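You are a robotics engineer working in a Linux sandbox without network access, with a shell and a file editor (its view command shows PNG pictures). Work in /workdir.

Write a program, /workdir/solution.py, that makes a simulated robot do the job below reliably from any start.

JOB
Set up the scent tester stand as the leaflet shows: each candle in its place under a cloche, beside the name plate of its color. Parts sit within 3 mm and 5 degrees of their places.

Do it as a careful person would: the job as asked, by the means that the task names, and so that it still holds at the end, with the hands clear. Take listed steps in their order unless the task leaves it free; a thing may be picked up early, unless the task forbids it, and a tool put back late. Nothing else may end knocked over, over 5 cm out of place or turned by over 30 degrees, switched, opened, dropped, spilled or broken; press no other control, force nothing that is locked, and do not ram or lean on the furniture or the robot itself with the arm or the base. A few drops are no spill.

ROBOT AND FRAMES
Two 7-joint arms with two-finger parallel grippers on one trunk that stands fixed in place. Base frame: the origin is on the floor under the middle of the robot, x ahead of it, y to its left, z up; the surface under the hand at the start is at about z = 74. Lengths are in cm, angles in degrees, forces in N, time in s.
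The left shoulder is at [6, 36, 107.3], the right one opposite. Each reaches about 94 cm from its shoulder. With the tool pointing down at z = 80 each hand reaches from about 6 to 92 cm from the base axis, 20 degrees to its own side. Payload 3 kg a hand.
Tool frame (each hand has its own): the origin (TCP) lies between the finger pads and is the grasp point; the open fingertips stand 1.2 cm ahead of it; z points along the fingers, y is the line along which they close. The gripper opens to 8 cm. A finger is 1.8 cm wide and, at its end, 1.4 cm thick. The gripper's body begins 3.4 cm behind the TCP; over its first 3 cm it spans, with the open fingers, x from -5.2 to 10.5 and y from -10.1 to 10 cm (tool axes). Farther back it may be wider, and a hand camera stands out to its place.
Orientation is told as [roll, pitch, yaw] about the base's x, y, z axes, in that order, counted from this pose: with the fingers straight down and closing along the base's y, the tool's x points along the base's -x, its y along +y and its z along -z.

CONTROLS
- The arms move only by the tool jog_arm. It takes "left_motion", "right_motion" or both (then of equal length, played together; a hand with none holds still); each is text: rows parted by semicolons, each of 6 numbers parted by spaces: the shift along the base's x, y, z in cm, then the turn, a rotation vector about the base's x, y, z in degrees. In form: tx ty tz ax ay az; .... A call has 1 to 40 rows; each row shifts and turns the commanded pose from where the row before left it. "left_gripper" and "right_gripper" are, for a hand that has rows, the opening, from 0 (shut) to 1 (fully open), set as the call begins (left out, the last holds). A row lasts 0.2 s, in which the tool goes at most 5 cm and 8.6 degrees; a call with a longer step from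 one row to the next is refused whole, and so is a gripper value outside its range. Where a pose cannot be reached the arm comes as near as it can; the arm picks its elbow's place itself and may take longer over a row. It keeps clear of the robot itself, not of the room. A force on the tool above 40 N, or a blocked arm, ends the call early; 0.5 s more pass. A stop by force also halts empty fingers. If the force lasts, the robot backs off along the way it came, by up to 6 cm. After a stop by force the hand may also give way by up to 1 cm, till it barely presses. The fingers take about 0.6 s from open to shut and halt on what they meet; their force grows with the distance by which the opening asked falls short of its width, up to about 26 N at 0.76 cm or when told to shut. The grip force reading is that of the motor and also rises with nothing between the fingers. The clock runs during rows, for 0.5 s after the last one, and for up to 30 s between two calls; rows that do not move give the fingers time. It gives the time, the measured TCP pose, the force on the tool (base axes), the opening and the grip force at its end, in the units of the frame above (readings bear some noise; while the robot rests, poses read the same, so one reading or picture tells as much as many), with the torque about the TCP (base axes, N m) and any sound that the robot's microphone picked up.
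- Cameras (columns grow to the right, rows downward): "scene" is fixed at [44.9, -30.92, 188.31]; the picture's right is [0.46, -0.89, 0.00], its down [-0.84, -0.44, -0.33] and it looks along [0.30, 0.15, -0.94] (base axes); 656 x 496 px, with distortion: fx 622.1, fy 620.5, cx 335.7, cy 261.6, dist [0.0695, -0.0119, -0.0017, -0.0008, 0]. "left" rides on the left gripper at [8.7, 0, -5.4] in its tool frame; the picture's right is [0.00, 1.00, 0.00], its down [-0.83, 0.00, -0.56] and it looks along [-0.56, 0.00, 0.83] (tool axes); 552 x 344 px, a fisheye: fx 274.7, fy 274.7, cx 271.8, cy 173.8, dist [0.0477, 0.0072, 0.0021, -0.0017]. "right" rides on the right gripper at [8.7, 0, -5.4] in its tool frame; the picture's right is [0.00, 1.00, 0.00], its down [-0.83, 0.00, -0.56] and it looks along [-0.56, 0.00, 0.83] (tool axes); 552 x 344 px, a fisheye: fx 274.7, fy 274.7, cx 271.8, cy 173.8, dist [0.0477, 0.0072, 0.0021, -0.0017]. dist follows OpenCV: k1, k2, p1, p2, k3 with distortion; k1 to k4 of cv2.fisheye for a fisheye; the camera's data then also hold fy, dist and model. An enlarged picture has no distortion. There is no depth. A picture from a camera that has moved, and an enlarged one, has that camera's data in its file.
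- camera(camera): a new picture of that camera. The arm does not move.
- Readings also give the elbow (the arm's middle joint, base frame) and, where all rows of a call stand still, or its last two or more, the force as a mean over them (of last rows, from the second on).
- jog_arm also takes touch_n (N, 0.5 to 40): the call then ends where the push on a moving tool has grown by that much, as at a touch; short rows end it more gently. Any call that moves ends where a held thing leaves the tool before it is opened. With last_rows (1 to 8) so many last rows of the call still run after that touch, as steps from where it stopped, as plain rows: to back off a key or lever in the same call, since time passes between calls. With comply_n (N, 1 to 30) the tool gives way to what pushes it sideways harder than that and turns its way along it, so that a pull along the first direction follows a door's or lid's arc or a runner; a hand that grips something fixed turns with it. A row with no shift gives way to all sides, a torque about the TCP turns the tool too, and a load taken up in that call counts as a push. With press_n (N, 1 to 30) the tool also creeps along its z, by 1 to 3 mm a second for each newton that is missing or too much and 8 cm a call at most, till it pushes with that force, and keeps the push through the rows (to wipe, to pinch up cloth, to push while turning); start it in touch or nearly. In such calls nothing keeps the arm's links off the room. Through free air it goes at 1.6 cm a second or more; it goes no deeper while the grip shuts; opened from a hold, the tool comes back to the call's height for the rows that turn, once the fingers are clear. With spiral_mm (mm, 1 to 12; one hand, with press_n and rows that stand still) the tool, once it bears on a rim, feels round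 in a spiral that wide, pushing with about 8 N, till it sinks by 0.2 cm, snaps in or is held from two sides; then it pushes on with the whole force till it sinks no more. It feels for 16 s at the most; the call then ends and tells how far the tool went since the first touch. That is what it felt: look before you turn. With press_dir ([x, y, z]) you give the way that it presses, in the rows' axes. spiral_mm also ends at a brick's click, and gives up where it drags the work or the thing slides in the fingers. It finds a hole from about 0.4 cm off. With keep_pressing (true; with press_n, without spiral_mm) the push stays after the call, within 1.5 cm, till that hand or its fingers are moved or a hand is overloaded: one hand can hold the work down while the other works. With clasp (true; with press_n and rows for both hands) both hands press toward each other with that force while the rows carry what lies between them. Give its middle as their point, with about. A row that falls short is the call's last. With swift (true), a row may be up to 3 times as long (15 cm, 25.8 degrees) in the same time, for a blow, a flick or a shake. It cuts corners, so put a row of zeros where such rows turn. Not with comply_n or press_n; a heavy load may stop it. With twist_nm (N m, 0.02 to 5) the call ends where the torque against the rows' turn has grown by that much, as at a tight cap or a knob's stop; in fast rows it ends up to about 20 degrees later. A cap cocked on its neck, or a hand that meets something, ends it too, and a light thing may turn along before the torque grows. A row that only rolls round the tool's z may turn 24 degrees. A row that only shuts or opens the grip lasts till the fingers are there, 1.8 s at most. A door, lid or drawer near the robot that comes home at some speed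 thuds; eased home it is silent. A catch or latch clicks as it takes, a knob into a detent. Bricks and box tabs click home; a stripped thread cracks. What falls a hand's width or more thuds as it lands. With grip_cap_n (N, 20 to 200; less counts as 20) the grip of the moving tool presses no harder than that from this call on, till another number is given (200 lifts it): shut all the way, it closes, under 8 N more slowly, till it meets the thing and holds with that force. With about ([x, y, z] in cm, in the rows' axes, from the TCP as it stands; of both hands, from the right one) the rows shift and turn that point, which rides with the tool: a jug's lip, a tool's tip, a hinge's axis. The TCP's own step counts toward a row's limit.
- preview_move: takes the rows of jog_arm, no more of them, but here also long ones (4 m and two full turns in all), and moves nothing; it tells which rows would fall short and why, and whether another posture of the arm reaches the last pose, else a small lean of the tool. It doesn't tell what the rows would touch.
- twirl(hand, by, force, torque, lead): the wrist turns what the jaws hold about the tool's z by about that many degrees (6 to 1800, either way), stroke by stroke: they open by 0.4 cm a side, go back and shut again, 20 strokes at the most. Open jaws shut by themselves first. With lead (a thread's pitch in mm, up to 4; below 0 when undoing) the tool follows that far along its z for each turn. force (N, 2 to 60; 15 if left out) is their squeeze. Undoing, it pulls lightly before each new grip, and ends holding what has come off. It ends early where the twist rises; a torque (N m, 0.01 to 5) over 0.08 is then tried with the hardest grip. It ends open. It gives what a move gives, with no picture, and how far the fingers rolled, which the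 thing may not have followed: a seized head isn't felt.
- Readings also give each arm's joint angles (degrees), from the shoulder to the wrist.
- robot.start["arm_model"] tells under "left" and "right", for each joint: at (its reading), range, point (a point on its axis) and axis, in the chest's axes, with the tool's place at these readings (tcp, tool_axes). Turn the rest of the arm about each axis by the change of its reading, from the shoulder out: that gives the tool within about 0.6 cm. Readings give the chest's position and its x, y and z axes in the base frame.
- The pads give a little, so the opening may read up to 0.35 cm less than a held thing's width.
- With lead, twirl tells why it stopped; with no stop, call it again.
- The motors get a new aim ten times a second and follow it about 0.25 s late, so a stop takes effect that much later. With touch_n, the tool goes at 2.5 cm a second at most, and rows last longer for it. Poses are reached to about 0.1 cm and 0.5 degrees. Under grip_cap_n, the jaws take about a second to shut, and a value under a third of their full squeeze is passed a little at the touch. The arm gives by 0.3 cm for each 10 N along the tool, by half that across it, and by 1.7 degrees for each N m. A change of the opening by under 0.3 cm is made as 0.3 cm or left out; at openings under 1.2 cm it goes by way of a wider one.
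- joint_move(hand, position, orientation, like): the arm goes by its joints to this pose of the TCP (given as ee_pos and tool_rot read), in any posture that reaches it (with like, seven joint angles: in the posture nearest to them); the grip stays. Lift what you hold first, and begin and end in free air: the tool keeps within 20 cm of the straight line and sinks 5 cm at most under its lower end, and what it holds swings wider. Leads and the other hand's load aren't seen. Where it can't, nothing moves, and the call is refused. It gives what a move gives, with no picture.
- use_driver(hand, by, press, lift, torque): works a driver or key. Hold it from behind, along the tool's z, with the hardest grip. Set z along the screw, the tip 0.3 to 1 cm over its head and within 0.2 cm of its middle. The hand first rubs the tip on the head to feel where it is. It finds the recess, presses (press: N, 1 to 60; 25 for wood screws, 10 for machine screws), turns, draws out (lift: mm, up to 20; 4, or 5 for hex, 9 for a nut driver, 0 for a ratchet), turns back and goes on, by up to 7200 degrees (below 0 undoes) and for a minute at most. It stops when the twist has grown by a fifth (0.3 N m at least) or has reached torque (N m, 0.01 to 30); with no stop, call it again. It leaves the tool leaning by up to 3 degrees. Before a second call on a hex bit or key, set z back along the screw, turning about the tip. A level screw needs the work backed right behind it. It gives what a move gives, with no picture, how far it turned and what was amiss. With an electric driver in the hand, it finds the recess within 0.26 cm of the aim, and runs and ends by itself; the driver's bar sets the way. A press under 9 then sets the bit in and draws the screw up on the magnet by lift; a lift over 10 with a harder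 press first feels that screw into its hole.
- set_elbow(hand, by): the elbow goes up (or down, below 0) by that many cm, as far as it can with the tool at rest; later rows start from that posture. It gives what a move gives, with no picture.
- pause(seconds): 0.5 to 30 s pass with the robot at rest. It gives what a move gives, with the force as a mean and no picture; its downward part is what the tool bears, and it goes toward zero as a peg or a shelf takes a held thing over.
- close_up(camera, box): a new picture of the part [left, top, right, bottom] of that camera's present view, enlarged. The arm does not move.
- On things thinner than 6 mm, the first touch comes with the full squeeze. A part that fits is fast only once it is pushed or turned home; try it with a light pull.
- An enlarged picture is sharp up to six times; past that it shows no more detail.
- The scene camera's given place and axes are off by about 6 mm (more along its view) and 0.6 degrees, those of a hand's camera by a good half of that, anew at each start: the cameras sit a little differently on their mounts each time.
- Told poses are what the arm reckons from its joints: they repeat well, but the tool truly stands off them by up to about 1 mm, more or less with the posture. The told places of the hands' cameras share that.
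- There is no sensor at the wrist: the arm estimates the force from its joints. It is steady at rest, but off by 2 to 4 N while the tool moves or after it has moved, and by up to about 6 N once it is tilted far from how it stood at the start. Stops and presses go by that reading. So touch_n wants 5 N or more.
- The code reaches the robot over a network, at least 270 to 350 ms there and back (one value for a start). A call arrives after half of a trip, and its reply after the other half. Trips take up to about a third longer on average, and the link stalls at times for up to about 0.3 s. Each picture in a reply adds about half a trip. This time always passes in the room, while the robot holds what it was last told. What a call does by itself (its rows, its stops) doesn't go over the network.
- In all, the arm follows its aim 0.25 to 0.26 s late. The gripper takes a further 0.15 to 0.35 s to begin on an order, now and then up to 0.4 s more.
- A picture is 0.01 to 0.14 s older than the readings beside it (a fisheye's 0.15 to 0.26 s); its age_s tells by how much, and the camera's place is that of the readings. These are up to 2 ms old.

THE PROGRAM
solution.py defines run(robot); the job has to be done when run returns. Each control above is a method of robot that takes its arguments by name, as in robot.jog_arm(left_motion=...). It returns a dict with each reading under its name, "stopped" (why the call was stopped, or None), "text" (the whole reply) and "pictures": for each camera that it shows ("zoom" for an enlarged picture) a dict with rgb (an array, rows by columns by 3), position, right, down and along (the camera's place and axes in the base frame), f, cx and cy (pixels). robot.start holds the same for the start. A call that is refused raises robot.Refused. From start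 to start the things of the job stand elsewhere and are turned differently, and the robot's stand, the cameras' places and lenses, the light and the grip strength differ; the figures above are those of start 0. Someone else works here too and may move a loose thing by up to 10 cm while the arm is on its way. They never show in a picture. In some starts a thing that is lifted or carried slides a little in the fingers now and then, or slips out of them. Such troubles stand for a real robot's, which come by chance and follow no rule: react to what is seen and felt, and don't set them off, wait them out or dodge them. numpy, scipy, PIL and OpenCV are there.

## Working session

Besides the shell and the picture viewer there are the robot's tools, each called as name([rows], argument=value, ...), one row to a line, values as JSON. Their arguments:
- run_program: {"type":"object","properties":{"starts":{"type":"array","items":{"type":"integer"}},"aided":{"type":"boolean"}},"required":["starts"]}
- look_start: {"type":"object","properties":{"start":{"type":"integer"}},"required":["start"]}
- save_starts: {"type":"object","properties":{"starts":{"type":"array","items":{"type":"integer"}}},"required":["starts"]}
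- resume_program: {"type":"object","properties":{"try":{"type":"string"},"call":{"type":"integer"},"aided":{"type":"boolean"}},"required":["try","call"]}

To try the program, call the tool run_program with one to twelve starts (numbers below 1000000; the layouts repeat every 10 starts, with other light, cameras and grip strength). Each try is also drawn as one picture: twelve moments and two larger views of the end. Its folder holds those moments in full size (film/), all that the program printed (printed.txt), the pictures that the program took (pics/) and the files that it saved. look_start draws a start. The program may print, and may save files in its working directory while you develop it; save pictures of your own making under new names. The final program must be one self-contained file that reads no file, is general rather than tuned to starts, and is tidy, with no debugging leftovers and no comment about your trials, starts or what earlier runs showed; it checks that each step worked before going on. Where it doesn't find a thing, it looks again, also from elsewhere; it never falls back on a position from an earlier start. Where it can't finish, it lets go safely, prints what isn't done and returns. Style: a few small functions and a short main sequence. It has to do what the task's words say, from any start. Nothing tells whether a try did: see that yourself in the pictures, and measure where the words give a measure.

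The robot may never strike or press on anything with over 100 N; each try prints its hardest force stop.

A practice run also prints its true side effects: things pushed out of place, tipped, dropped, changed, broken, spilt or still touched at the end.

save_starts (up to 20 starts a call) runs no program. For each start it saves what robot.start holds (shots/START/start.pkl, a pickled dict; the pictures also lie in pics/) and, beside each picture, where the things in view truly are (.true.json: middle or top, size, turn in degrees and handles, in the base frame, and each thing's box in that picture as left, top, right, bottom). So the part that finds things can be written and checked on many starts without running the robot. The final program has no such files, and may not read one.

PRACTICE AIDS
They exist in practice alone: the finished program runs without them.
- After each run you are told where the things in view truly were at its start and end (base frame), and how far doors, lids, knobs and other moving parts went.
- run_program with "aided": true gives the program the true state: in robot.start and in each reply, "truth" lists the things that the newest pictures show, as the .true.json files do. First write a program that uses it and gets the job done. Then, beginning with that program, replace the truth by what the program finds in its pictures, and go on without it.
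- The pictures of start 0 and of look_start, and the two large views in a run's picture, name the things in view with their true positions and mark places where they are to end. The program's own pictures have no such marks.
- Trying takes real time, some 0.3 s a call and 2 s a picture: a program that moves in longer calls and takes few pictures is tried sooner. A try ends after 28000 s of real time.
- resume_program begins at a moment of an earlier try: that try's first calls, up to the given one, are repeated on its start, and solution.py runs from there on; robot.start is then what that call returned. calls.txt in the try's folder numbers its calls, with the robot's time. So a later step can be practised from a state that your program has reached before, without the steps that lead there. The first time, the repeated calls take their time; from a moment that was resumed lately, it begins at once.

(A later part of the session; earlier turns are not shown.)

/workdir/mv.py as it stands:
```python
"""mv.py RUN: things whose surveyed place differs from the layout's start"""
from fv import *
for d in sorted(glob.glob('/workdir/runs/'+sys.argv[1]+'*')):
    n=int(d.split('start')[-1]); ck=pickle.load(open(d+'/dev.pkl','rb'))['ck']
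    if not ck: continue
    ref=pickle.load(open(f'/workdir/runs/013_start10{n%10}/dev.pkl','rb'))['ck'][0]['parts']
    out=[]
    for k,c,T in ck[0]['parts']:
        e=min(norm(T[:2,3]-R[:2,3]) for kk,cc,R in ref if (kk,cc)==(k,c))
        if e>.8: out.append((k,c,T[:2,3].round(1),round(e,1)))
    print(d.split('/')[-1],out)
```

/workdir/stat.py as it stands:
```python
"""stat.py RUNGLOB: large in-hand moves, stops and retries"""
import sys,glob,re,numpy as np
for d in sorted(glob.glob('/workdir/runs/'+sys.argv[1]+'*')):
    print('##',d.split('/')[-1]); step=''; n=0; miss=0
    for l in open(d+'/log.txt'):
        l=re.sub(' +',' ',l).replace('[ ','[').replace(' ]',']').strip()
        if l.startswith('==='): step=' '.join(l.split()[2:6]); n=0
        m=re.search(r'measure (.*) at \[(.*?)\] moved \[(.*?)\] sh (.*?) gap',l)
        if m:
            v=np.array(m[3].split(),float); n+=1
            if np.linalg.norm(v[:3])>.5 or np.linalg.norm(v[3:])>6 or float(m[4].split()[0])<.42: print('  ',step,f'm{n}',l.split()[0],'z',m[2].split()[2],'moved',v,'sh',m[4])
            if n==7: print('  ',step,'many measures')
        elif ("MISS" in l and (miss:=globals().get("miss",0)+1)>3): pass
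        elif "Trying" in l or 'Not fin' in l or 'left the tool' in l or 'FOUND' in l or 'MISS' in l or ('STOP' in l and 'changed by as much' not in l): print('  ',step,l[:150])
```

run_program(starts=[210,211,212,213,215,216,217,219], aided=true)

```text
start 210: the program ran to its end; ended at 1300 s after 486 calls; force stops 0; side effects: none; picture: runs/033_start210/film.png
truly, at the start (base frame, cm): walnut stand base middle [71.8, -13.9, 74.8], turned -93.0 degrees; stepped side middle [75.4, -49.3, 83.5], turned -90.0 degrees; stepped side middle [75.4, -55.7, 83.5], turned -90.0 degrees; tester tier middle [78.2, 20.3, 74.6], turned -4.0 degrees; tester tier middle [82.9, 33.9, 74.6], turned 175.0 degrees; header board middle [90.9, -14.0, 76.9], turned -90.0 degrees; purple tester candle middle [75.0, 8.9, 75.2], turned -95.0 degrees; glass cloche middle [62.0, -33.4, 77.2], turned -96.0 degrees; purple name plate middle [79.3, 5.5, 76.6], turned -90.0 degrees; green tester candle middle [61.3, 12.1, 75.2], turned -40.0 degrees; glass cloche middle [58.4, -42.0, 77.2], turned -83.0 degrees; green name plate middle [84.5, 5.5, 76.6], turned -90.0 degrees; yellow tester candle middle [66.7, 4.9, 75.2], turned 14.0 degrees; glass cloche middle [80.8, -37.5, 77.2], turned -81.0 degrees; yellow name plate middle [79.3, 12.1, 76.6], turned -90.0 degrees; pink tester candle middle [60.7, 4.4, 75.2], turned 89.0 degrees
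truly, at the end (base frame, cm): walnut stand base middle [66.8, -14.0, 74.8], turned -90.0 degrees; stepped side middle [68.9, -2.0, 83.5], turned -90.0 degrees; stepped side middle [69.0, -26.0, 83.5], turned -90.0 degrees; tester tier middle [63.9, -14.0, 79.1], turned -90.0 degrees; tester tier middle [70.6, -14.0, 83.9], turned 90.0 degrees; header board middle [75.4, -14.0, 91.7], turned -90.0 degrees; purple tester candle middle [63.9, -5.7, 80.3], turned 25.0 degrees; glass cloche middle [63.9, -5.6, 82.9], turned -95.0 degrees; purple name plate middle [64.0, -11.2, 80.9], turned -90.0 degrees; green tester candle middle [63.9, -22.3, 80.3], turned -54.0 degrees; glass cloche middle [70.6, -5.7, 87.7], turned -82.0 degrees; green name plate middle [63.9, -16.8, 80.9], turned -90.0 degrees; yellow tester candle middle [70.6, -5.7, 85.1], turned 44.0 degrees; glass cloche middle [70.8, -22.3, 87.7], turned -65.0 degrees; yellow name plate middle [70.6, -11.3, 85.7], turned -91.0 degrees; pink tester candle middle [70.7, -22.3, 85.1], turned 165.0 degrees
The stand is set up.

start 211: the program ran to its end; ended at 1480 s after 520 calls; force stops 0; side effects: none; picture: runs/033_start211/film.png
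truly, at the start (base frame, cm): walnut stand base middle [75.7, -10.0, 74.8], turned -89.0 degrees; stepped side middle [75.4, -44.3, 83.5], turned -90.0 degrees; stepped side middle [75.4, -50.7, 83.5], turned -90.0 degrees; tester tier middle [72.4, 25.2, 74.6], turned 2.0 degrees; tester tier middle [81.9, 43.3, 74.6], turned 32.0 degrees; header board middle [90.9, -9.0, 76.9], turned -90.0 degrees; purple tester candle middle [74.9, 17.1, 75.2], turned -79.0 degrees; glass cloche middle [59.2, -27.6, 77.2], turned 176.0 degrees; purple name plate middle [79.3, 10.5, 76.6], turned -90.0 degrees; green tester candle middle [69.0, 17.4, 75.2], turned -178.0 degrees; glass cloche middle [62.8, -35.5, 77.2], turned -49.0 degrees; green name plate middle [84.5, 10.5, 76.6], turned -90.0 degrees; yellow tester candle middle [71.1, 8.6, 75.2], turned -44.0 degrees; glass cloche middle [85.9, -30.6, 77.2], turned -108.0 degrees; yellow name plate middle [79.3, 17.1, 76.6], turned -90.0 degrees; pink tester candle middle [60.1, 7.6, 75.2], turned 98.0 degrees
truly, at the end (base frame, cm): walnut stand base middle [66.8, -9.9, 74.8], turned -90.0 degrees; stepped side middle [68.9, 2.1, 83.5], turned -90.0 degrees; stepped side middle [69.0, -21.9, 83.5], turned -90.0 degrees; tester tier middle [63.9, -9.9, 79.1], turned -90.0 degrees; tester tier middle [70.7, -9.9, 83.9], turned -90.0 degrees; header board middle [75.5, -9.9, 91.7], turned -90.0 degrees; purple tester candle middle [74.9, 17.1, 75.2], turned -79.0 degrees; glass cloche middle [59.2, -27.6, 77.2], turned 176.0 degrees; purple name plate middle [63.9, -7.0, 80.9], turned -90.0 degrees; green tester candle middle [69.0, 17.4, 75.2], turned -178.0 degrees; glass cloche middle [62.8, -35.5, 77.2], turned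 -49.0 degrees; green name plate middle [63.9, -12.7, 80.9], turned -90.0 degrees; yellow tester candle middle [71.1, 8.6, 75.2], turned -44.0 degrees; glass cloche middle [85.9, -30.6, 77.2], turned -108.0 degrees; yellow name plate middle [68.1, 1.5, 84.7], turned 88.0 degrees; pink tester candle middle [60.1, 7.6, 75.2], turned 98.0 degrees
Trying again: the left hand was held up on its way.
Trying again: the yellow plate is not where it was.
Trying again: the yellow plate is not where it was.
Trying again: the yellow plate is not where it was.
Trying again: the yellow plate is not where it was.
Trying again: the yellow plate is not where it was.
Trying again: the yellow plate is not where it was.
Not finished: the yellow plate could not be moved. In place: base, side, side, tier, tier, header, green plate, purple plate, pink plate.

start 212: the program ran to its end; ended at 1546 s after 589 calls; force stops 0; side effects: none; picture: runs/033_start212/film.png
truly, at the start (base frame, cm): walnut stand base middle [75.5, -9.4, 74.8], turned -85.0 degrees; stepped side middle [75.4, -44.3, 83.5], turned -90.0 degrees; stepped side middle [75.4, -50.7, 83.5], turned -90.0 degrees; tester tier middle [76.5, 25.4, 74.6], turned 3.0 degrees; tester tier middle [75.3, 40.9, 74.6], turned 29.0 degrees; header board middle [90.9, -9.0, 76.9], turned -90.0 degrees; purple tester candle middle [73.4, 15.4, 75.2], turned -103.0 degrees; glass cloche middle [59.0, -25.2, 77.2], turned 2.0 degrees; purple name plate middle [79.3, 10.5, 76.6], turned -90.0 degrees; green tester candle middle [62.7, 14.9, 75.2], turned -103.0 degrees; glass cloche middle [61.7, -37.4, 77.2], turned 156.0 degrees; green name plate middle [84.5, 10.5, 76.6], turned -90.0 degrees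; yellow tester candle middle [72.1, 9.4, 75.2], turned 7.0 degrees; glass cloche middle [86.5, -28.9, 77.2], turned -87.0 degrees; yellow name plate middle [79.3, 17.1, 76.6], turned -90.0 degrees; pink tester candle middle [56.5, 7.8, 75.2], turned 91.0 degrees
truly, at the end (base frame, cm): walnut stand base middle [66.7, -9.4, 74.8], turned -90.0 degrees; stepped side middle [69.0, 2.5, 83.5], turned -91.0 degrees; stepped side middle [68.8, -21.4, 83.5], turned -91.0 degrees; tester tier middle [63.9, -9.4, 79.1], turned -91.0 degrees; tester tier middle [70.6, -9.5, 83.9], turned -91.0 degrees; header board middle [75.4, -9.5, 91.7], turned -90.0 degrees; purple tester candle middle [64.1, -1.0, 80.3], turned -74.0 degrees; glass cloche middle [63.9, -17.6, 82.9], turned -28.0 degrees; purple name plate middle [64.0, -6.5, 80.9], turned -91.0 degrees; green tester candle middle [63.9, -17.7, 80.3], turned -117.0 degrees; glass cloche middle [70.6, -17.7, 87.7], turned 171.0 degrees; green name plate middle [63.9, -12.2, 80.9], turned -91.0 degrees; yellow tester candle middle [70.7, -1.2, 85.1], turned 52.0 degrees; glass cloche middle [64.0, -1.0, 82.9], turned -54.0 degrees; yellow name plate middle [70.7, -6.7, 85.7], turned -91.0 degrees; pink tester candle middle [70.5, -17.8, 85.1], turned -178.0 degrees
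Trying again: the right hand was held up on its way.
Trying again: the cup does not go home.
Not finished: there is no way to move the cup. In place: base, side, side, tier, tier, header, green plate, purple plate, pink plate, yellow plate, green candle, purple candle, pink candle, yellow candle, cloche, cloche, cloche, cloche.

start 213: the program ran to its end; ended at 1478 s after 552 calls; force stops 0; side effects: bar cloche on the floor; picture: runs/033_start213/film.png
truly, at the start (base frame, cm): walnut stand base middle [72.8, -15.5, 74.8], turned -90.0 degrees; stepped side middle [75.4, -49.3, 83.5], turned -90.0 degrees; stepped side middle [75.4, -55.7, 83.5], turned -90.0 degrees; tester tier middle [77.4, 21.6, 74.6], turned 1.0 degrees; tester tier middle [78.0, 37.5, 74.6], turned 9.0 degrees; header board middle [90.9, -14.0, 76.9], turned -90.0 degrees; purple tester candle middle [74.3, 11.8, 75.2], turned -135.0 degrees; glass cloche middle [66.1, -34.3, 77.2], turned 90.0 degrees; purple name plate middle [79.3, 5.5, 76.6], turned -90.0 degrees; green tester candle middle [60.8, 9.0, 75.2], turned -2.0 degrees; glass cloche middle [61.5, -45.0, 77.2], turned 96.0 degrees; green name plate middle [84.5, 5.5, 76.6], turned -90.0 degrees; yellow tester candle middle [71.2, 2.6, 75.2], turned -112.0 degrees; glass cloche middle [83.1, -35.6, 77.2], turned -99.0 degrees; yellow name plate middle [79.3, 12.1, 76.6], turned -90.0 degrees; pink tester candle middle [60.4, 2.3, 75.2], turned 175.0 degrees
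truly, at the end (base frame, cm): walnut stand base middle [66.5, -15.6, 74.8], turned -91.0 degrees; stepped side middle [68.9, -3.6, 83.5], turned -91.0 degrees; stepped side middle [68.6, -27.6, 83.5], turned -91.0 degrees; tester tier middle [63.8, -15.6, 79.1], turned -91.0 degrees; tester tier middle [70.4, -15.6, 83.9], turned -91.0 degrees; header board middle [75.3, -15.6, 91.7], turned -91.0 degrees; glass cloche middle [63.7, -23.9, 82.9], turned 9.0 degrees; purple name plate middle [63.8, -12.7, 80.9], turned -91.0 degrees; glass cloche middle [39.7, -57.1, 2.1], turned 126.0 degrees; green name plate middle [63.7, -18.3, 80.9], turned -91.0 degrees; yellow tester candle middle [70.6, -7.3, 85.1], turned -67.0 degrees; glass cloche middle [70.3, -23.8, 87.7], turned -87.0 degrees; yellow name plate middle [70.5, -12.8, 85.7], turned -91.0 degrees; glass cloche middle [63.9, -7.2, 82.9], turned -138.0 degrees; pink name plate middle [70.4, -18.4, 85.7], turned -91.0 degrees; coffee bean pot middle [92.4, -35.2, 75.5], turned -127.0 degrees
Trying again: the pink candle is not in the fingers.
Trying again: the cloche is not in the fingers.
Trying again: the cloche does not sit right.
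Trying again: the cloche is not in the fingers.
Not finished: the cloche is not to be seen. In place: base, side, side, tier, tier, header, green plate, purple plate, pink plate, yellow plate, green candle, purple candle, pink candle, yellow candle, cloche, cloche, cloche.

start 215: the program ran to its end; ended at 483 s after 168 calls; force stops 0; side effects: none; picture: runs/033_start215/film.png
truly, at the start (base frame, cm): walnut stand base middle [74.7, -9.0, 74.8], turned -90.0 degrees; stepped side middle [75.4, -44.3, 83.5], turned -90.0 degrees; stepped side middle [75.4, -50.7, 83.5], turned -90.0 degrees; tester tier middle [76.9, 25.6, 74.6], turned 4.0 degrees; tester tier middle [73.1, 40.1, 74.6], turned -171.0 degrees; header board middle [90.9, -9.0, 76.9], turned -90.0 degrees; purple tester candle middle [72.3, 16.6, 75.2], turned -81.0 degrees; glass cloche middle [64.0, -28.8, 77.2], turned -178.0 degrees; purple name plate middle [79.3, 10.5, 76.6], turned -90.0 degrees; green tester candle middle [61.5, 17.3, 75.2], turned -78.0 degrees; glass cloche middle [61.0, -41.0, 77.2], turned 119.0 degrees; green name plate middle [84.5, 10.5, 76.6], turned -90.0 degrees; yellow tester candle middle [70.9, 8.6, 75.2], turned -88.0 degrees; glass cloche middle [73.1, -28.0, 77.2], turned 40.0 degrees; yellow name plate middle [79.3, 17.1, 76.6], turned -90.0 degrees; pink tester candle middle [62.9, 10.2, 75.2], turned -36.0 degrees
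truly, at the end (base frame, cm): walnut stand base middle [66.4, -9.2, 74.8], turned -90.0 degrees; stepped side middle [68.7, 2.8, 83.5], turned -90.0 degrees; stepped side middle [68.5, -21.2, 83.5], turned -90.0 degrees; tester tier middle [63.7, -9.2, 79.1], turned -91.0 degrees; tester tier middle [70.4, -9.3, 83.9], turned 89.0 degrees; header board middle [56.8, -8.6, 77.9], turned -90.0 degrees; purple tester candle middle [72.3, 16.6, 75.2], turned -81.0 degrees; glass cloche middle [64.0, -28.8, 77.2], turned -178.0 degrees; purple name plate middle [79.3, 10.5, 76.6], turned -90.0 degrees; green tester candle middle [61.5, 17.3, 75.2], turned -78.0 degrees; glass cloche middle [61.0, -41.0, 77.2], turned 119.0 degrees; green name plate middle [84.5, 10.5, 76.6], turned -90.0 degrees; yellow tester candle middle [70.9, 8.6, 75.2], turned -88.0 degrees; glass cloche middle [73.1, -28.0, 77.2], turned 40.0 degrees; yellow name plate middle [79.3, 17.1, 76.6], turned -90.0 degrees; pink tester candle middle [62.9, 10.2, 75.2], turned -36.0 degrees
Not finished: there is no way to move the header. In place: base, side, side, tier, tier.

start 216: the program ran to its end; ended at 1938 s after 683 calls; force stops 2, the hardest at 57 N; side effects: none; picture: runs/033_start216/film.png
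truly, at the start (base frame, cm): walnut stand base middle [74.7, -9.0, 74.8], turned -90.0 degrees; stepped side middle [75.4, -44.3, 83.5], turned -90.0 degrees; stepped side middle [75.4, -50.7, 83.5], turned -90.0 degrees; tester tier middle [81.1, 28.5, 74.6], turned -2.0 degrees; tester tier middle [82.2, 44.5, 74.6], turned 153.0 degrees; header board middle [90.9, -9.0, 76.9], turned -90.0 degrees; purple tester candle middle [70.7, 17.4, 75.2], turned 72.0 degrees; glass cloche middle [59.1, -23.8, 77.2], turned -102.0 degrees; purple name plate middle [79.3, 10.5, 76.6], turned -90.0 degrees; green tester candle middle [61.3, 19.2, 75.2], turned -44.0 degrees; glass cloche middle [66.9, -35.4, 77.2], turned -83.0 degrees; green name plate middle [84.5, 10.5, 76.6], turned -90.0 degrees; yellow tester candle middle [65.4, 8.9, 75.2], turned 177.0 degrees; glass cloche middle [78.2, -27.5, 77.2], turned 176.0 degrees; yellow name plate middle [79.3, 17.1, 76.6], turned -90.0 degrees; pink tester candle middle [59.4, 1.1, 75.2], turned 32.0 degrees
truly, at the end (base frame, cm): walnut stand base middle [70.4, -12.9, 74.8], turned -106.0 degrees; stepped side middle [75.8, -1.9, 83.5], turned -106.0 degrees; stepped side middle [69.4, -25.0, 83.5], turned -106.0 degrees; tester tier middle [67.8, -12.1, 79.1], turned -106.0 degrees; tester tier middle [74.2, -13.9, 83.9], turned 74.0 degrees; header board middle [78.9, -15.2, 91.7], turned -106.0 degrees; purple tester candle middle [70.1, -4.1, 80.3], turned 42.0 degrees; glass cloche middle [70.2, -4.0, 82.9], turned -103.0 degrees; purple name plate middle [68.5, -9.4, 80.9], turned -106.0 degrees; green tester candle middle [65.6, -20.1, 80.3], turned -73.0 degrees; glass cloche middle [71.6, -21.8, 87.7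], turned -75.0 degrees; green name plate middle [67.0, -14.8, 80.9], turned -106.0 degrees; yellow tester candle middle [76.5, -5.9, 85.1], turned -169.0 degrees; glass cloche middle [65.8, -20.1, 82.9], turned -171.0 degrees; yellow name plate middle [75.0, -11.2, 85.7], turned -106.0 degrees; pink tester candle middle [71.9, -21.9, 85.1], turned 15.0 degrees
Trying again: the header is not in the fingers.
Trying again: the fingers missed the pink candle.
Trying again: the right hand was held up on its way.
Trying again: the right hand was held up on its way.
Trying again: the right hand was held up on its way.
Trying again: the stand is not where it was.
Trying again: the right hand was held up on its way.
Trying again: the right hand was held up on its way.
Trying again: the right hand was held up on its way.
Not finished: the cloche could not be moved. In place: base, side, side, tier, tier, header, green plate, purple plate, pink plate, yellow plate, green candle, purple candle, pink candle, yellow candle, cloche, cloche, cloche.

start 217: the program ran to its end; ended at 1562 s after 583 calls; force stops 0; side effects: none; picture: runs/033_start217/film.png
truly, at the start (base frame, cm): walnut stand base middle [74.7, -19.0, 74.8], turned -90.0 degrees; stepped side middle [75.4, -54.3, 83.5], turned -90.0 degrees; stepped side middle [75.4, -60.7, 83.5], turned -90.0 degrees; tester tier middle [74.4, 15.2, 74.6], turned 0.0 degrees; tester tier middle [74.6, 32.4, 74.6], turned -146.0 degrees; header board middle [90.9, -19.0, 76.9], turned -90.0 degrees; purple tester candle middle [64.8, 8.3, 75.2], turned -91.0 degrees; glass cloche middle [60.0, -38.5, 77.2], turned 99.0 degrees; purple name plate middle [79.3, 0.5, 76.6], turned -90.0 degrees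; green tester candle middle [59.3, 6.4, 75.2], turned 176.0 degrees; glass cloche middle [59.9, -48.6, 77.2], turned -177.0 degrees; green name plate middle [84.5, 0.5, 76.6], turned -90.0 degrees; yellow tester candle middle [74.5, 3.7, 75.2], turned -107.0 degrees; glass cloche middle [81.7, -38.1, 77.2], turned -95.0 degrees; yellow name plate middle [79.3, 7.1, 76.6], turned -90.0 degrees; pink tester candle middle [62.2, -0.6, 75.2], turned -39.0 degrees
truly, at the end (base frame, cm): walnut stand base middle [66.7, -19.1, 74.8], turned -91.0 degrees; stepped side middle [69.1, -7.2, 83.5], turned -91.0 degrees; stepped side middle [68.8, -31.2, 83.5], turned -91.0 degrees; tester tier middle [63.9, -19.0, 79.1], turned -91.0 degrees; tester tier middle [70.6, -19.2, 83.9], turned 89.0 degrees; header board middle [75.4, -19.2, 91.7], turned -90.0 degrees; purple tester candle middle [64.0, -10.7, 80.3], turned -92.0 degrees; glass cloche middle [63.8, -27.4, 82.9], turned 128.0 degrees; purple name plate middle [63.9, -16.2, 80.9], turned -90.0 degrees; green tester candle middle [63.8, -27.4, 80.3], turned 154.0 degrees; glass cloche middle [70.7, -11.0, 87.7], turned -161.0 degrees; green name plate middle [63.9, -21.9, 80.9], turned -91.0 degrees; yellow tester candle middle [70.7, -10.9, 85.1], turned -108.0 degrees; glass cloche middle [64.0, -10.7, 82.9], turned -69.0 degrees; yellow name plate middle [70.6, -16.5, 85.7], turned -90.0 degrees; pink tester candle middle [70.5, -27.5, 85.1], turned 35.0 degrees
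Trying again: the header does not go home.
Trying again: the fingers missed the cloche.
The stand is set up.

start 219: the program ran to its end; ended at 1949 s after 766 calls; force stops 0; side effects: none; picture: runs/033_start219/film.png
truly, at the start (base frame, cm): walnut stand base middle [75.6, -14.5, 74.8], turned -88.0 degrees; stepped side middle [75.4, -49.3, 83.5], turned -90.0 degrees; stepped side middle [75.4, -55.7, 83.5], turned -90.0 degrees; tester tier middle [74.4, 20.2, 74.6], turned 0.0 degrees; tester tier middle [73.4, 32.5, 74.6], turned -175.0 degrees; header board middle [90.9, -14.0, 76.9], turned -90.0 degrees; purple tester candle middle [66.8, 12.5, 75.2], turned -75.0 degrees; glass cloche middle [59.5, -30.0, 77.2], turned 178.0 degrees; purple name plate middle [79.3, 5.5, 76.6], turned -90.0 degrees; green tester candle middle [60.5, 13.0, 75.2], turned -163.0 degrees; glass cloche middle [61.6, -38.9, 77.2], turned 79.0 degrees; green name plate middle [84.5, 5.5, 76.6], turned -90.0 degrees; yellow tester candle middle [65.0, 6.2, 75.2], turned -101.0 degrees; glass cloche middle [75.1, -34.7, 77.2], turned -75.0 degrees; yellow name plate middle [79.3, 12.1, 76.6], turned -90.0 degrees; pink tester candle middle [71.3, 6.0, 75.2], turned -67.0 degrees
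truly, at the end (base frame, cm): walnut stand base middle [66.8, -14.5, 74.8], turned -89.0 degrees; stepped side middle [68.9, -2.6, 83.5], turned -89.0 degrees; stepped side middle [69.2, -26.6, 83.5], turned -89.0 degrees; tester tier middle [64.1, -14.6, 79.1], turned -89.0 degrees; tester tier middle [70.7, -14.5, 83.9], turned 91.0 degrees; header board middle [75.6, -14.4, 91.7], turned -89.0 degrees; purple tester candle middle [64.0, -6.2, 80.3], turned -59.0 degrees; glass cloche middle [70.7, -6.2, 87.7], turned 179.0 degrees; purple name plate middle [64.1, -11.8, 80.9], turned -90.0 degrees; green tester candle middle [64.1, -22.8, 80.3], turned -177.0 degrees; glass cloche middle [64.1, -6.2, 82.9], turned 110.0 degrees; green name plate middle [64.1, -17.4, 80.9], turned -90.0 degrees; yellow tester candle middle [70.7, -6.2, 85.1], turned -71.0 degrees; glass cloche middle [64.1, -22.8, 82.9], turned -134.0 degrees; yellow name plate middle [70.7, -11.7, 85.7], turned -90.0 degrees; pink tester candle middle [70.8, -22.9, 85.1], turned 24.0 degrees
Trying again: the header does not go home.
Trying again: the header does not go home.
Trying again: the header does not go home.
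The stand is set up.
```

```bash
cd /workdir; python stat.py 033 | cut -c1-200; python mv.py 033
```

```text
## 033_start210
   2 put_aside header call m1 #54 z 84.77 moved [ 0.67 -0.3  -1.85 -7.14  0.46 -2.6 ] sh 0.77
## 033_start211
   2 put_aside header call m1 #67 z 84.56 moved [ 0.97 -0.63 -2.25 -9.49  0.7  -4.29] sh 0.73
   8 install green plate many measures
   11 install yellow plate #285 STOP stopped in row 30 (left hand): the held thing left the tool; the commanded pose is now the [70.67, -7.11, 99.66] [-0.3, 0.9, -0.1]
   11 install yellow plate Trying again: the left hand was held up on its way.
   11 install yellow plate #322 FOUND yellow plate [69.87 -6.67 94.96 -0.06 -0.34 -90.13] [0.38, 0.26, 0.23, 0.35, 0.18] dT=[1.77 -8.16 12.26] dyaw=1.9 tilt=84
   11 install yellow plate Trying again: the yellow plate is not where it was.
   11 install yellow plate #361 FOUND yellow plate [69.49 -7.02 94.98 -0.04 -0.41 -90.7] [0.36, 0.24, 0.25, 0.3, 0.36, 0.17]
   11 install yellow plate Trying again: the yellow plate is not where it was.
   11 install yellow plate #400 FOUND yellow plate [69.43 -7.24 95.01 -0.14 -0.27 -89.42] [0.41, 0.26, 0.24, 0.39, 0.18]
   11 install yellow plate Trying again: the yellow plate is not where it was.
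   11 install yellow plate #439 FOUND yellow plate [69.45 -7.34 95.02 -0.16 -0.2 -89.43] [0.45, 0.23, 0.21, 0.39, 0.17]
   11 install yellow plate Trying again: the yellow plate is not where it was.
   11 install yellow plate #478 FOUND yellow plate [69.46 -7.45 95.02 -0.34 -0.02 -89.31] [0.4, 0.26, 0.19, 0.39, 0.14]
   11 install yellow plate Trying again: the yellow plate is not where it was.
   11 install yellow plate #517 FOUND yellow plate [69.46 -7.4 95. -0.36 0.05 -89.66] [0.44, 0.36, 0.2, 0.4, 0.17]
   11 install yellow plate Trying again: the yellow plate is not where it was.
   11 install yellow plate Not finished: the yellow plate could not be moved. In place: base, side, side, tier, tier, header, green plate, purple plate, pink plate.
## 033_start212
   2 put_aside header call m1 #67 z 82.8 moved [  1.83  -1.25  -4.15 -16.28   1.31  -7.6 ] sh 0.76
   8 install green plate many measures
   8 install green plate m8 #225 z 81.06 moved [ 0.48  0.08  0.06  0.49 -7.07  0.11] sh 0.72 0.62 0.77
   9 install purple plate m1 #244 z 79.99 moved [-0.01 -0.01 -0.58 -0.06  0.11  0.04] sh 0.73
   10 install pink plate many measures
   14 install pink candle #364 MISS right [-1.6 3.72 -10.57 -0.29 0.05 -24.07] to [56.46 7.81 88.23 0.04 -24.98 -60.15] q [163.5, -67.5, -91.1, 99.5, -89.9, 96.9, 117.6] "t: 96
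   14 install pink candle #365 MISS right [-1.64 3.68 -10.48 -0.23 -0.01 -23.63] to [56.46 7.81 88.23 0.04 -24.98 -60.15] q [163.7, -67.4, -91.3, 99.2, -89.8, 96.9, 117.9] "t: 
   14 install pink candle Trying again: the right hand was held up on its way.
   14 install pink candle #374 FOUND pink candle [56.54 7.94 74.61 4.73 0.31 -90.65] [0.69] dT=[-0.06 0.13 0.6] dyaw=0.0 tilt=0
   14 install pink candle m2 #386 z 86.48 moved [ 0.44  0.02 -0.52 -3.43  0.37 -0.68] sh 0.78 0.63 0.76
   16 install cloche call many measures
   20 install cup call m4 #543 z 74.72 moved [-0.59  0.21  0.01  0.45  0.22  0.05] sh 0.72 0.76 0.68
   20 install cup call m5 #546 z 76.17 moved [ 0.57 -0.19 -0.01 -0.25  0.08 -0.03] sh 0.75 0.72 0.66
   20 install cup call many measures
   20 install cup call Trying again: the cup does not go home.
   20 install cup call #569 STOP stopped in row 8 (right hand): the arm was blocked (forearm on something outside); the com [86.18, -36.24, 83.75] [0.5, -2.0, 0.6]
   20 install cup call #570 STOP stopped in row 13 (right hand): the arm was blocked (forearm on something outside); the co [86.86, -36.02, 83.91] [-1.4, -2.0, 0.8]
   20 install cup call #580 FOUND base [66.7 -9.33 73.99 0.01 0.09 -90.34] [0.64] dT=[0. 0.07 -0.01] dyaw=-0.3 tilt=0
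   20 install cup call #588 FOUND cup [97.11 -37.52 73.96 0.05 -0.01 -89.99] [0.05, 0.06, 0.53, 0.25]
   20 install cup call Not finished: there is no way to move the cup. In place: base, side, side, tier, tier, header, green plate, purple plate, pink plate, yellow plate, gr
## 033_start213
   2 put_aside header call m1 #54 z 84.33 moved [ 0.94 -0.48 -2.42 -9.31  0.58 -3.69] sh 0.79
   2 put_aside header call m2 #57 z 78.78 moved [ 0.02 -0.42 -1.02 -4.53  0.02  0.01] sh 0.74
   7 install header call m1 #164 z 80.19 moved [-0.03  0.02 -1.36  0.15  0.   -0.05] sh 0.68
   8 install green plate many measures
   14 install pink candle #336 STOP stopped in row 10 (right hand): the held thing left the tool; the commanded pose is now th [60.56, 2.27, 81.44] [1.2, 1.5, 2.1]
   14 install pink candle Trying again: the pink candle is not in the fingers.
   14 install pink candle #345 FOUND pink candle [60.33 2.53 74.28 1.48 0.58 -89.94] [0.47, 0.65, 0.65] dT=[0.1 0.01 0.28] dyaw=0.0 tilt=0
   16 install cloche call #398 STOP stopped in row 7 (right hand): the held thing left the tool; the commanded pose is now the [66.34, -34.25, 83.08] [0.1, 1.6, 1.6]
   16 install cloche call Trying again: the cloche is not in the fingers.
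   16 install cloche call #407 FOUND cloche [64.83 -32.19 73.88 -0.01 0.01 -89.25] [0.22, 0.25, 0.39, 0.57, 0.23, 0.26, 0.15, 0.34, 0.46, 0.54] dT=[0.13 0.11 -0.07] dyaw=0.0 ti
   17 install cloche call Trying again: the cloche does not sit right.
   17 install cloche call #462 FOUND cloche [64.17 -7.12 79.57 -0.78 -1. -90.47] [0.66, 0.06]
   17 install cloche call many measures
   19 install cloche call #514 STOP stopped in row 9 (right hand): the held thing left the tool; the commanded pose is now the [61.57, -44.95, 85.32] [0.9, 2.4, 2.1]
   19 install cloche call Trying again: the cloche is not in the fingers.
   19 install cloche call Not finished: the cloche is not to be seen. In place: base, side, side, tier, tier, header, green plate, purple plate, pink plate, yellow plate, green
## 033_start215
   2 put_aside header call m1 #54 z 86.14 moved [ 0.38 -0.24 -0.59 -2.13  0.2  -1.07] sh 0.72
   3 install side call many measures
   7 install header call Not finished: there is no way to move the header. In place: base, side, side, tier, tier.
## 033_start216
   2 put_aside header call #78 STOP stopped in row 1 (right hand): the force on the tool passed its limit at 40 N (the reading [90.81, -21.39, 77.87] [-5.8, 0.6, 1.3]
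   2 put_aside header call Trying again: the header is not in the fingers.
   2 put_aside header call #89 FOUND header [91.02 -9.06 74.44 0.16 -0.09 -90.04] [0.21, 0.86] dT=[0.11 0.04 -0.16] dyaw=-0.0 tilt=0
   2 put_aside header call m1 #97 z 85.53 moved [ 0.6  -0.21 -1.35 -5.44  0.44 -2.52] sh 0.77
   2 put_aside header call m2 #100 z 79.14 moved [ 0.05 -0.21 -0.6  -3.4   0.02  0.02] sh 0.78
   11 install yellow plate m1 #303 z 80.03 moved [ 0.14  0.03 -0.5   0.24 -0.6   0.02] sh 0.60
   11 install yellow plate m2 #307 z 87.61 moved [-0.2   0.05  0.67  0.09 -0.41 -0.06] sh 0.81 0.44 0.74
   14 install pink candle Trying again: the fingers missed the pink candle.
   14 install pink candle #382 FOUND pink candle [61.95 22.53 73.88 -0.01 -0. -90.05] [0.09, 0.09, 0.6] dT=[0.05 0.03 -0.12] dyaw=0.0 tilt=0
   19 install cloche call #507 MISS right [-0.65 3.09 -6.92 0.13 -0.07 -0.25] to [70.71 -0.85 95.76 -0.47 0.13 0.15] q [163.7, -71.0, -91.6, 68.9, -71.9, 95.9, 52.7] "t: 1425.7
   19 install cloche call #508 MISS right [-0.58 2.73 -5.98 0.13 -0.07 0.05] to [70.71 -0.85 95.76 -0.47 0.13 0.15] q [163.9, -71.5, -92.3, 69.3, -72.1, 95.0, 53.4] "t: 1426.9\
   19 install cloche call Trying again: the right hand was held up on its way.
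   19 install cloche call #509 MISS right [-0.11 0.24 3.22 0. -0. 0.1] to [71.29 -3.58 105.74 -0.6 0.2 0.1] q [164.0, -70.3, -92.8, 68.7, -70.9, 95.1, 53.0] "t: 1428.4\nleft_ee
   19 install cloche call #524 FOUND cloche [78.55 -36.54 73.28 -0.62 -0.3 -87.79] [0.51, 0.51]
   19 install cloche call #532 MISS right [-0.68 2.98 -7.05 -0.09 0.16 0.24] to [70.72 -0.85 95.34 -1.69 -0.94 0.13] q [163.7, -70.3, -92.7, 69.8, -72.4, 95.0, 53.8] "t: 1505.9
   19 install cloche call #533 MISS right [-0.63 2.66 -6.05 0.01 0.16 0.24] to [70.72 -0.85 95.34 -1.69 -0.94 0.13] q [163.9, -74.1, -89.2, 70.1, -77.2, 96.8, 54.7] "t: 1507.2\
   19 install cloche call Trying again: the right hand was held up on its way.
   19 install cloche call #534 MISS right [-0.09 0.32 3.22 -0.4 -0.1 0.39] to [71.35 -3.51 105.39 -1.7 -1.1 -0.12] q [163.6, -73.7, -88.8, 69.7, -76.6, 97.2, 54.6] "t: 1508.7\n
   19 install cloche call #549 FOUND cloche [78.53 -36.34 73.23 0.82 0.02 -89.11] [0.51, 0.51]
   19 install cloche call #558 MISS right [-0.47 2.18 -6.36 0.08 0.08 0.26] to [70.78 -0.89 95.87 1.58 0.18 0.16] q [163.5, -70.2, -93.5, 69.8, -69.2, 92.5, 53.4] "t: 1587.8\nl
   19 install cloche call #559 MISS right [-0.33 1.11 -2.81 0.08 0.18 0.26] to [70.78 -0.89 95.87 1.58 0.18 0.16] q [163.9, -77.6, -88.9, 71.1, -77.7, 93.8, 55.7] "t: 1589.2\nl
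   19 install cloche call Trying again: the right hand was held up on its way.
   19 install cloche call #560 MISS right [-0.03 0.1 3.28 -0.4 -0.2 0.] to [71.11 -2. 102.68 1.5 -0. -0.1] q [163.8, -77.2, -88.5, 70.6, -77.1, 94.1, 55.4] "t: 1590.7\nleft_ee_
   19 install cloche call #561 MISS right [7.43 -34.28 -15.68 0.52 -0.22 -88.27] to [78.64 -36.59 84.65 2.37 0.49 -88.88] q [163.9, -76.5, -88.2, 70.0, -76.6, 94.8, 55.5] "t: 1
   19 install cloche call #562 STOP stopped in row 13 (right hand): the force on the tool passed its limit at 57 N (the readin [75.19, -19.81, 94.1] [-0.9, -0.7, -1.3]
   19 install cloche call #568 MISS right [-1.57 0.73 -0.01 -1.21 5.84 28.31] to [73.59 -18.96 98.38 -0. 25. 25.] q [163.7, -77.6, -91.6, 45.6, -68.7, 113.1, 36.2] "t: 1614.4\n
   19 install cloche call #569 MISS right [-1.4 0.77 0. -1.3 5.81 26.51] to [73.59 -18.96 98.38 -0. 25. 25.] q [163.5, -77.5, -91.7, 46.4, -68.9, 113.3, 34.7] "t: 1615.7\nleft_
   19 install cloche call #574 FOUND cloche [71.67 -22.13 84.57 -0.02 0.02 -89.34] [0.45, 0.28, 0.33, 0.34, 0.33, 0.47, 0.66, 0.36, 0.64, 0.29] dT=[-0.03 0.07 0.12] dyaw=0.0 ti
   19 install cloche call #582 MISS right [-0.11 0.91 -6.96 -0.36 -0.09 -0.51] to [70.41 -0.96 95.91 1.74 -0.99 0.21] q [163.5, -70.3, -92.2, 71.2, -70.1, 92.0, 54.3] "t: 1660.
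   19 install cloche call Trying again: the stand is not where it was.
   19 install cloche call #587 MISS right [-0.01 0.06 1.41 0. 0. -0.] to [70.41 -0.99 99.91 1.6 -0.9 0.21] q [163.7, -77.5, -89.1, 73.0, -78.2, 92.6, 57.0] "t: 1670.2\nleft_ee_
   19 install cloche call #589 MISS right [0.88 -20.85 -4.03 0.17 0.56 -88.8] to [71.41 -22.08 96.03 1.36 -0.44 -89.09] q [164.0, -76.3, -88.6, 71.9, -77.3, 93.7, 56.9] "t: 167
   19 install cloche call many measures
   19 install cloche call #599 MISS right [0.72 1.05 0.04 -1.22 4.99 24.72] to [69.5 -7.67 98.38 -0. 25. 25.] q [163.7, -76.3, -91.7, 61.2, -62.3, 108.8, 48.2] "t: 1707.5\nleft
   19 install cloche call #600 MISS right [0.8 1.06 -0.02 -1.14 5.01 24.28] to [69.5 -7.67 98.38 -0. 25. 25.] q [163.7, -76.2, -91.7, 61.4, -62.4, 108.9, 47.8] "t: 1708.8\nleft
   19 install cloche call #605 FOUND base [70.31 -12.84 73.87 0.04 0.03 -105.5] [0.29, 0.64, 0.45] dT=[-0.09 0.06 -0.13] dyaw=0.5 tilt=0
   19 install cloche call #608 MISS right [0.4 0.6 -0.02 -0.72 2.4 12.46] to [74. -20.47 98.38 -0. 25. 25.] q [164.0, -75.5, -95.0, 46.7, -68.4, 117.6, 20.5] "t: 1729.4\nleft_e
   19 install cloche call #609 MISS right [0.54 0.64 0.01 -0.76 2.39 10.56] to [74. -20.47 98.38 -0. 25. 25.] q [163.7, -75.4, -95.1, 47.6, -68.6, 117.6, 19.1] "t: 1730.7\nleft
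   19 install cloche call #614 FOUND cloche [71.66 -22.15 84.49 -0.36 -0.12 -89.22] [0.64, 0.64] dT=[-0.02 0.06 0.04] dyaw=0.0 tilt=0
   19 install cloche call #622 MISS right [0.8 2.77 -7. 0.17 -0.01 -2.91] to [76.26 -5.93 95.62 -0.03 0.53 -15.51] q [164.0, -71.9, -92.8, 60.9, -72.5, 96.8, 58.1] "t: 1765.6\n
   19 install cloche call #623 MISS right [0.75 2.66 -6.3 -0.02 0.45 -2.31] to [76.26 -5.93 95.62 -0.03 0.53 -15.51] q [163.4, -72.3, -93.1, 62.1, -72.8, 95.6, 59.1] "t: 1766.9
   19 install cloche call Trying again: the right hand was held up on its way.
   19 install cloche call #624 MISS right [-0.03 0.23 2.94 -0. -0. 0.] to [75.51 -8.59 105.92 0.1 0.1 -13.2] q [163.6, -71.6, -92.8, 61.3, -72.4, 96.4, 58.6] "t: 1768.3\nleft_e
   19 install cloche call #634 MISS right [0.38 0.63 0.05 -0.94 2.75 12.4] to [74. -20.46 98.38 -0. 25. 25.] q [163.5, -76.8, -92.4, 47.3, -70.7, 118.0, 21.0] "t: 1802.4\nleft_
   19 install cloche call #635 MISS right [0.45 0.68 0.04 -0.88 2.45 10.7] to [74. -20.46 98.38 -0. 25. 25.] q [163.8, -76.6, -92.7, 47.0, -71.0, 118.5, 19.3] "t: 1803.8\nleft_
   19 install cloche call #640 FOUND cloche [71.86 -22.1 84.52 -0.16 -0.3 -88.66] [0.65, 0.65] dT=[-0.03 0.02 0.07] dyaw=0.0 tilt=0
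   19 install cloche call #648 MISS right [0.81 2.76 -6.96 0.12 0.01 -2.88] to [76.3 -5.96 95.71 -0.29 -0.16 -15.48] q [163.6, -73.1, -90.8, 61.7, -75.0, 97.5, 58.6] "t: 1838.2
   19 install cloche call #649 MISS right [0.68 2.65 -6.3 -0.41 -0.06 -2.38] to [76.3 -5.96 95.71 -0.29 -0.16 -15.48] q [163.6, -75.2, -88.8, 61.6, -77.4, 98.0, 59.3] "t: 1839.
   19 install cloche call Trying again: the right hand was held up on its way.
   19 install cloche call #650 MISS right [0.02 0.18 2.93 0. -0. -0.1] to [75.62 -8.61 106.01 0.1 -0. -13.1] q [163.7, -74.4, -88.4, 60.9, -76.9, 98.8, 58.9] "t: 1840.8\nleft_e
   19 install cloche call m11 #652 z 89.08 moved [ 0.11 -0.25 -0.43 -0.58 -0.88  0.01] sh 0.76
   19 install cloche call #660 MISS right [0.28 0.66 0.05 -0.87 2.67 14.] to [73.99 -20.43 98.38 -0. 25. 25.] q [163.7, -77.0, -92.2, 46.6, -70.7, 118.1, 22.3] "t: 1874.5\nleft
   19 install cloche call #661 MISS right [0.33 0.66 0.04 -0.82 2.68 12.06] to [73.99 -20.43 98.38 -0. 25. 25.] q [163.7, -76.8, -92.5, 47.0, -71.0, 118.2, 20.6] "t: 1875.8\nle
   19 install cloche call #666 FOUND cloche [71.65 -21.87 84.45 -0.71 -0.18 -87.69] [0.65, 0.65] dT=[-0.01 0.04 -0.] dyaw=0.0 tilt=0
   19 install cloche call #674 MISS right [0.63 2.49 -6.96 -0.51 0.17 -0.15] to [76.26 -5.89 95.7 -0.24 -0.87 -15.54] q [163.5, -71.5, -93.2, 62.2, -72.9, 95.1, 61.4] "t: 1910.
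   19 install cloche call #675 MISS right [0.56 2.39 -6.23 -0.48 0.27 -0.15] to [76.26 -5.89 95.7 -0.24 -0.87 -15.54] q [163.5, -72.0, -93.6, 62.6, -73.1, 94.5, 61.6] "t: 1912.
   19 install cloche call Trying again: the right hand was held up on its way.
   19 install cloche call Not finished: the cloche could not be moved. In place: base, side, side, tier, tier, header, green plate, purple plate, pink plate, yellow plate, gree
   19 install cloche call #676 MISS right [-0.01 0.21 2.97 -0.03 -0.1 0.5] to [75.7 -8.28 105.93 0.3 -1. -15.4] q [163.6, -72.4, -91.6, 61.8, -74.3, 96.2, 61.9] "t: 1913.4\nlef
## 033_start217
   7 install header call many measures
   7 install header call Trying again: the header does not go home.
   7 install header call #223 FOUND base [66.78 -19.08 74.05 0.02 0.04 -90.81] [0.69] dT=[0.08 0.02 0.05] dyaw=0.2 tilt=0
   7 install header call #231 FOUND header [57.07 -18.39 75.47 0.12 0.07 -90.27] [0.73, 0.73] dT=[0.06 0.01 -0.13] dyaw=-0.3 tilt=0
   8 install green plate m1 #271 z 80.76 moved [ 0.5   0.08  0.21  0.16 -0.09  0.27] sh 0.78
   16 install cloche call Trying again: the fingers missed the cloche.
   16 install cloche call #465 FOUND cloche [64.88 -44.66 73.95 -0.01 0.07 -89.75] [0.1, 0.1, 0.28, 0.41, 0.19, 0.27, 0.27, 0.47, 0.52] dT=[0.08 0.13 -0.] dyaw=0.0 tilt=0
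## 033_start219
   2 put_aside header call m1 #67 z 85.85 moved [ 0.33  0.   -0.9  -4.07  0.29 -1.64] sh 0.73
   7 install header call many measures
   7 install header call m10 #208 z 90.92 moved [ 0.   -0.11  0.1  -6.87 -0.27  0.07] sh 0.78 0.54 0.61 0.58
   7 install header call Trying again: the header does not go home.
   7 install header call #236 FOUND base [66.93 -14.58 74.22 0.05 0.04 -89.33] [0.6] dT=[0.13 -0.08 0.22] dyaw=-0.3 tilt=0
   7 install header call #244 FOUND header [57.4 -13.9 75.42 0.16 -0.22 -89.52] [0.7, 0.7] dT=[0.19 -0.09 -0.18] dyaw=-0.5 tilt=0
   7 install header call #270 MISS right [-0.06 -0.02 -0.66 -0.16 0.21 -0.17] to [75.78 -14.01 91.34 0.51 2.26 90.23] q [9.0, 43.2, 12.2, 77.5, -11.6, 61.4, -66.7] "t: 733.3\n
   7 install header call #273 MISS right [0.02 0.11 0.67 0.4 -0.3 0.41] to [75.84 -13.99 95.6 0.3 2.1 90.39] q [9.1, 41.4, 12.3, 76.1, -11.3, 65.0, -66.6] "t: 737.8\nleft_ee_p
   7 install header call Trying again: the header does not go home.
   7 install header call #310 FOUND base [66.99 -14.59 73.9 0.05 0.05 -89.44] [0.65] dT=[0.19 -0.09 -0.1] dyaw=-0.4 tilt=0
   7 install header call #318 FOUND header [57.36 -13.49 75.42 0.36 -0. -89.48] [0.67, 0.67] dT=[0.25 -0.09 -0.18] dyaw=-0.5 tilt=0
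   7 install header call Trying again: the header does not go home.
   7 install header call #384 FOUND base [66.98 -14.58 73.9 0.06 0.05 -89.42] [0.65] dT=[0.18 -0.08 -0.1] dyaw=-0.4 tilt=0
   7 install header call #392 FOUND header [57.37 -13.13 75.35 0.52 -0.17 -89.2] [0.68, 0.68] dT=[0.15 -0.02 -0.25] dyaw=-0.2 tilt=0
   8 install green plate many measures
   9 install purple plate many measures
033_start210 []
033_start211 []
033_start212 []
033_start213 []
033_start215 []
033_start216 []
033_start217 []
033_start219 []
```

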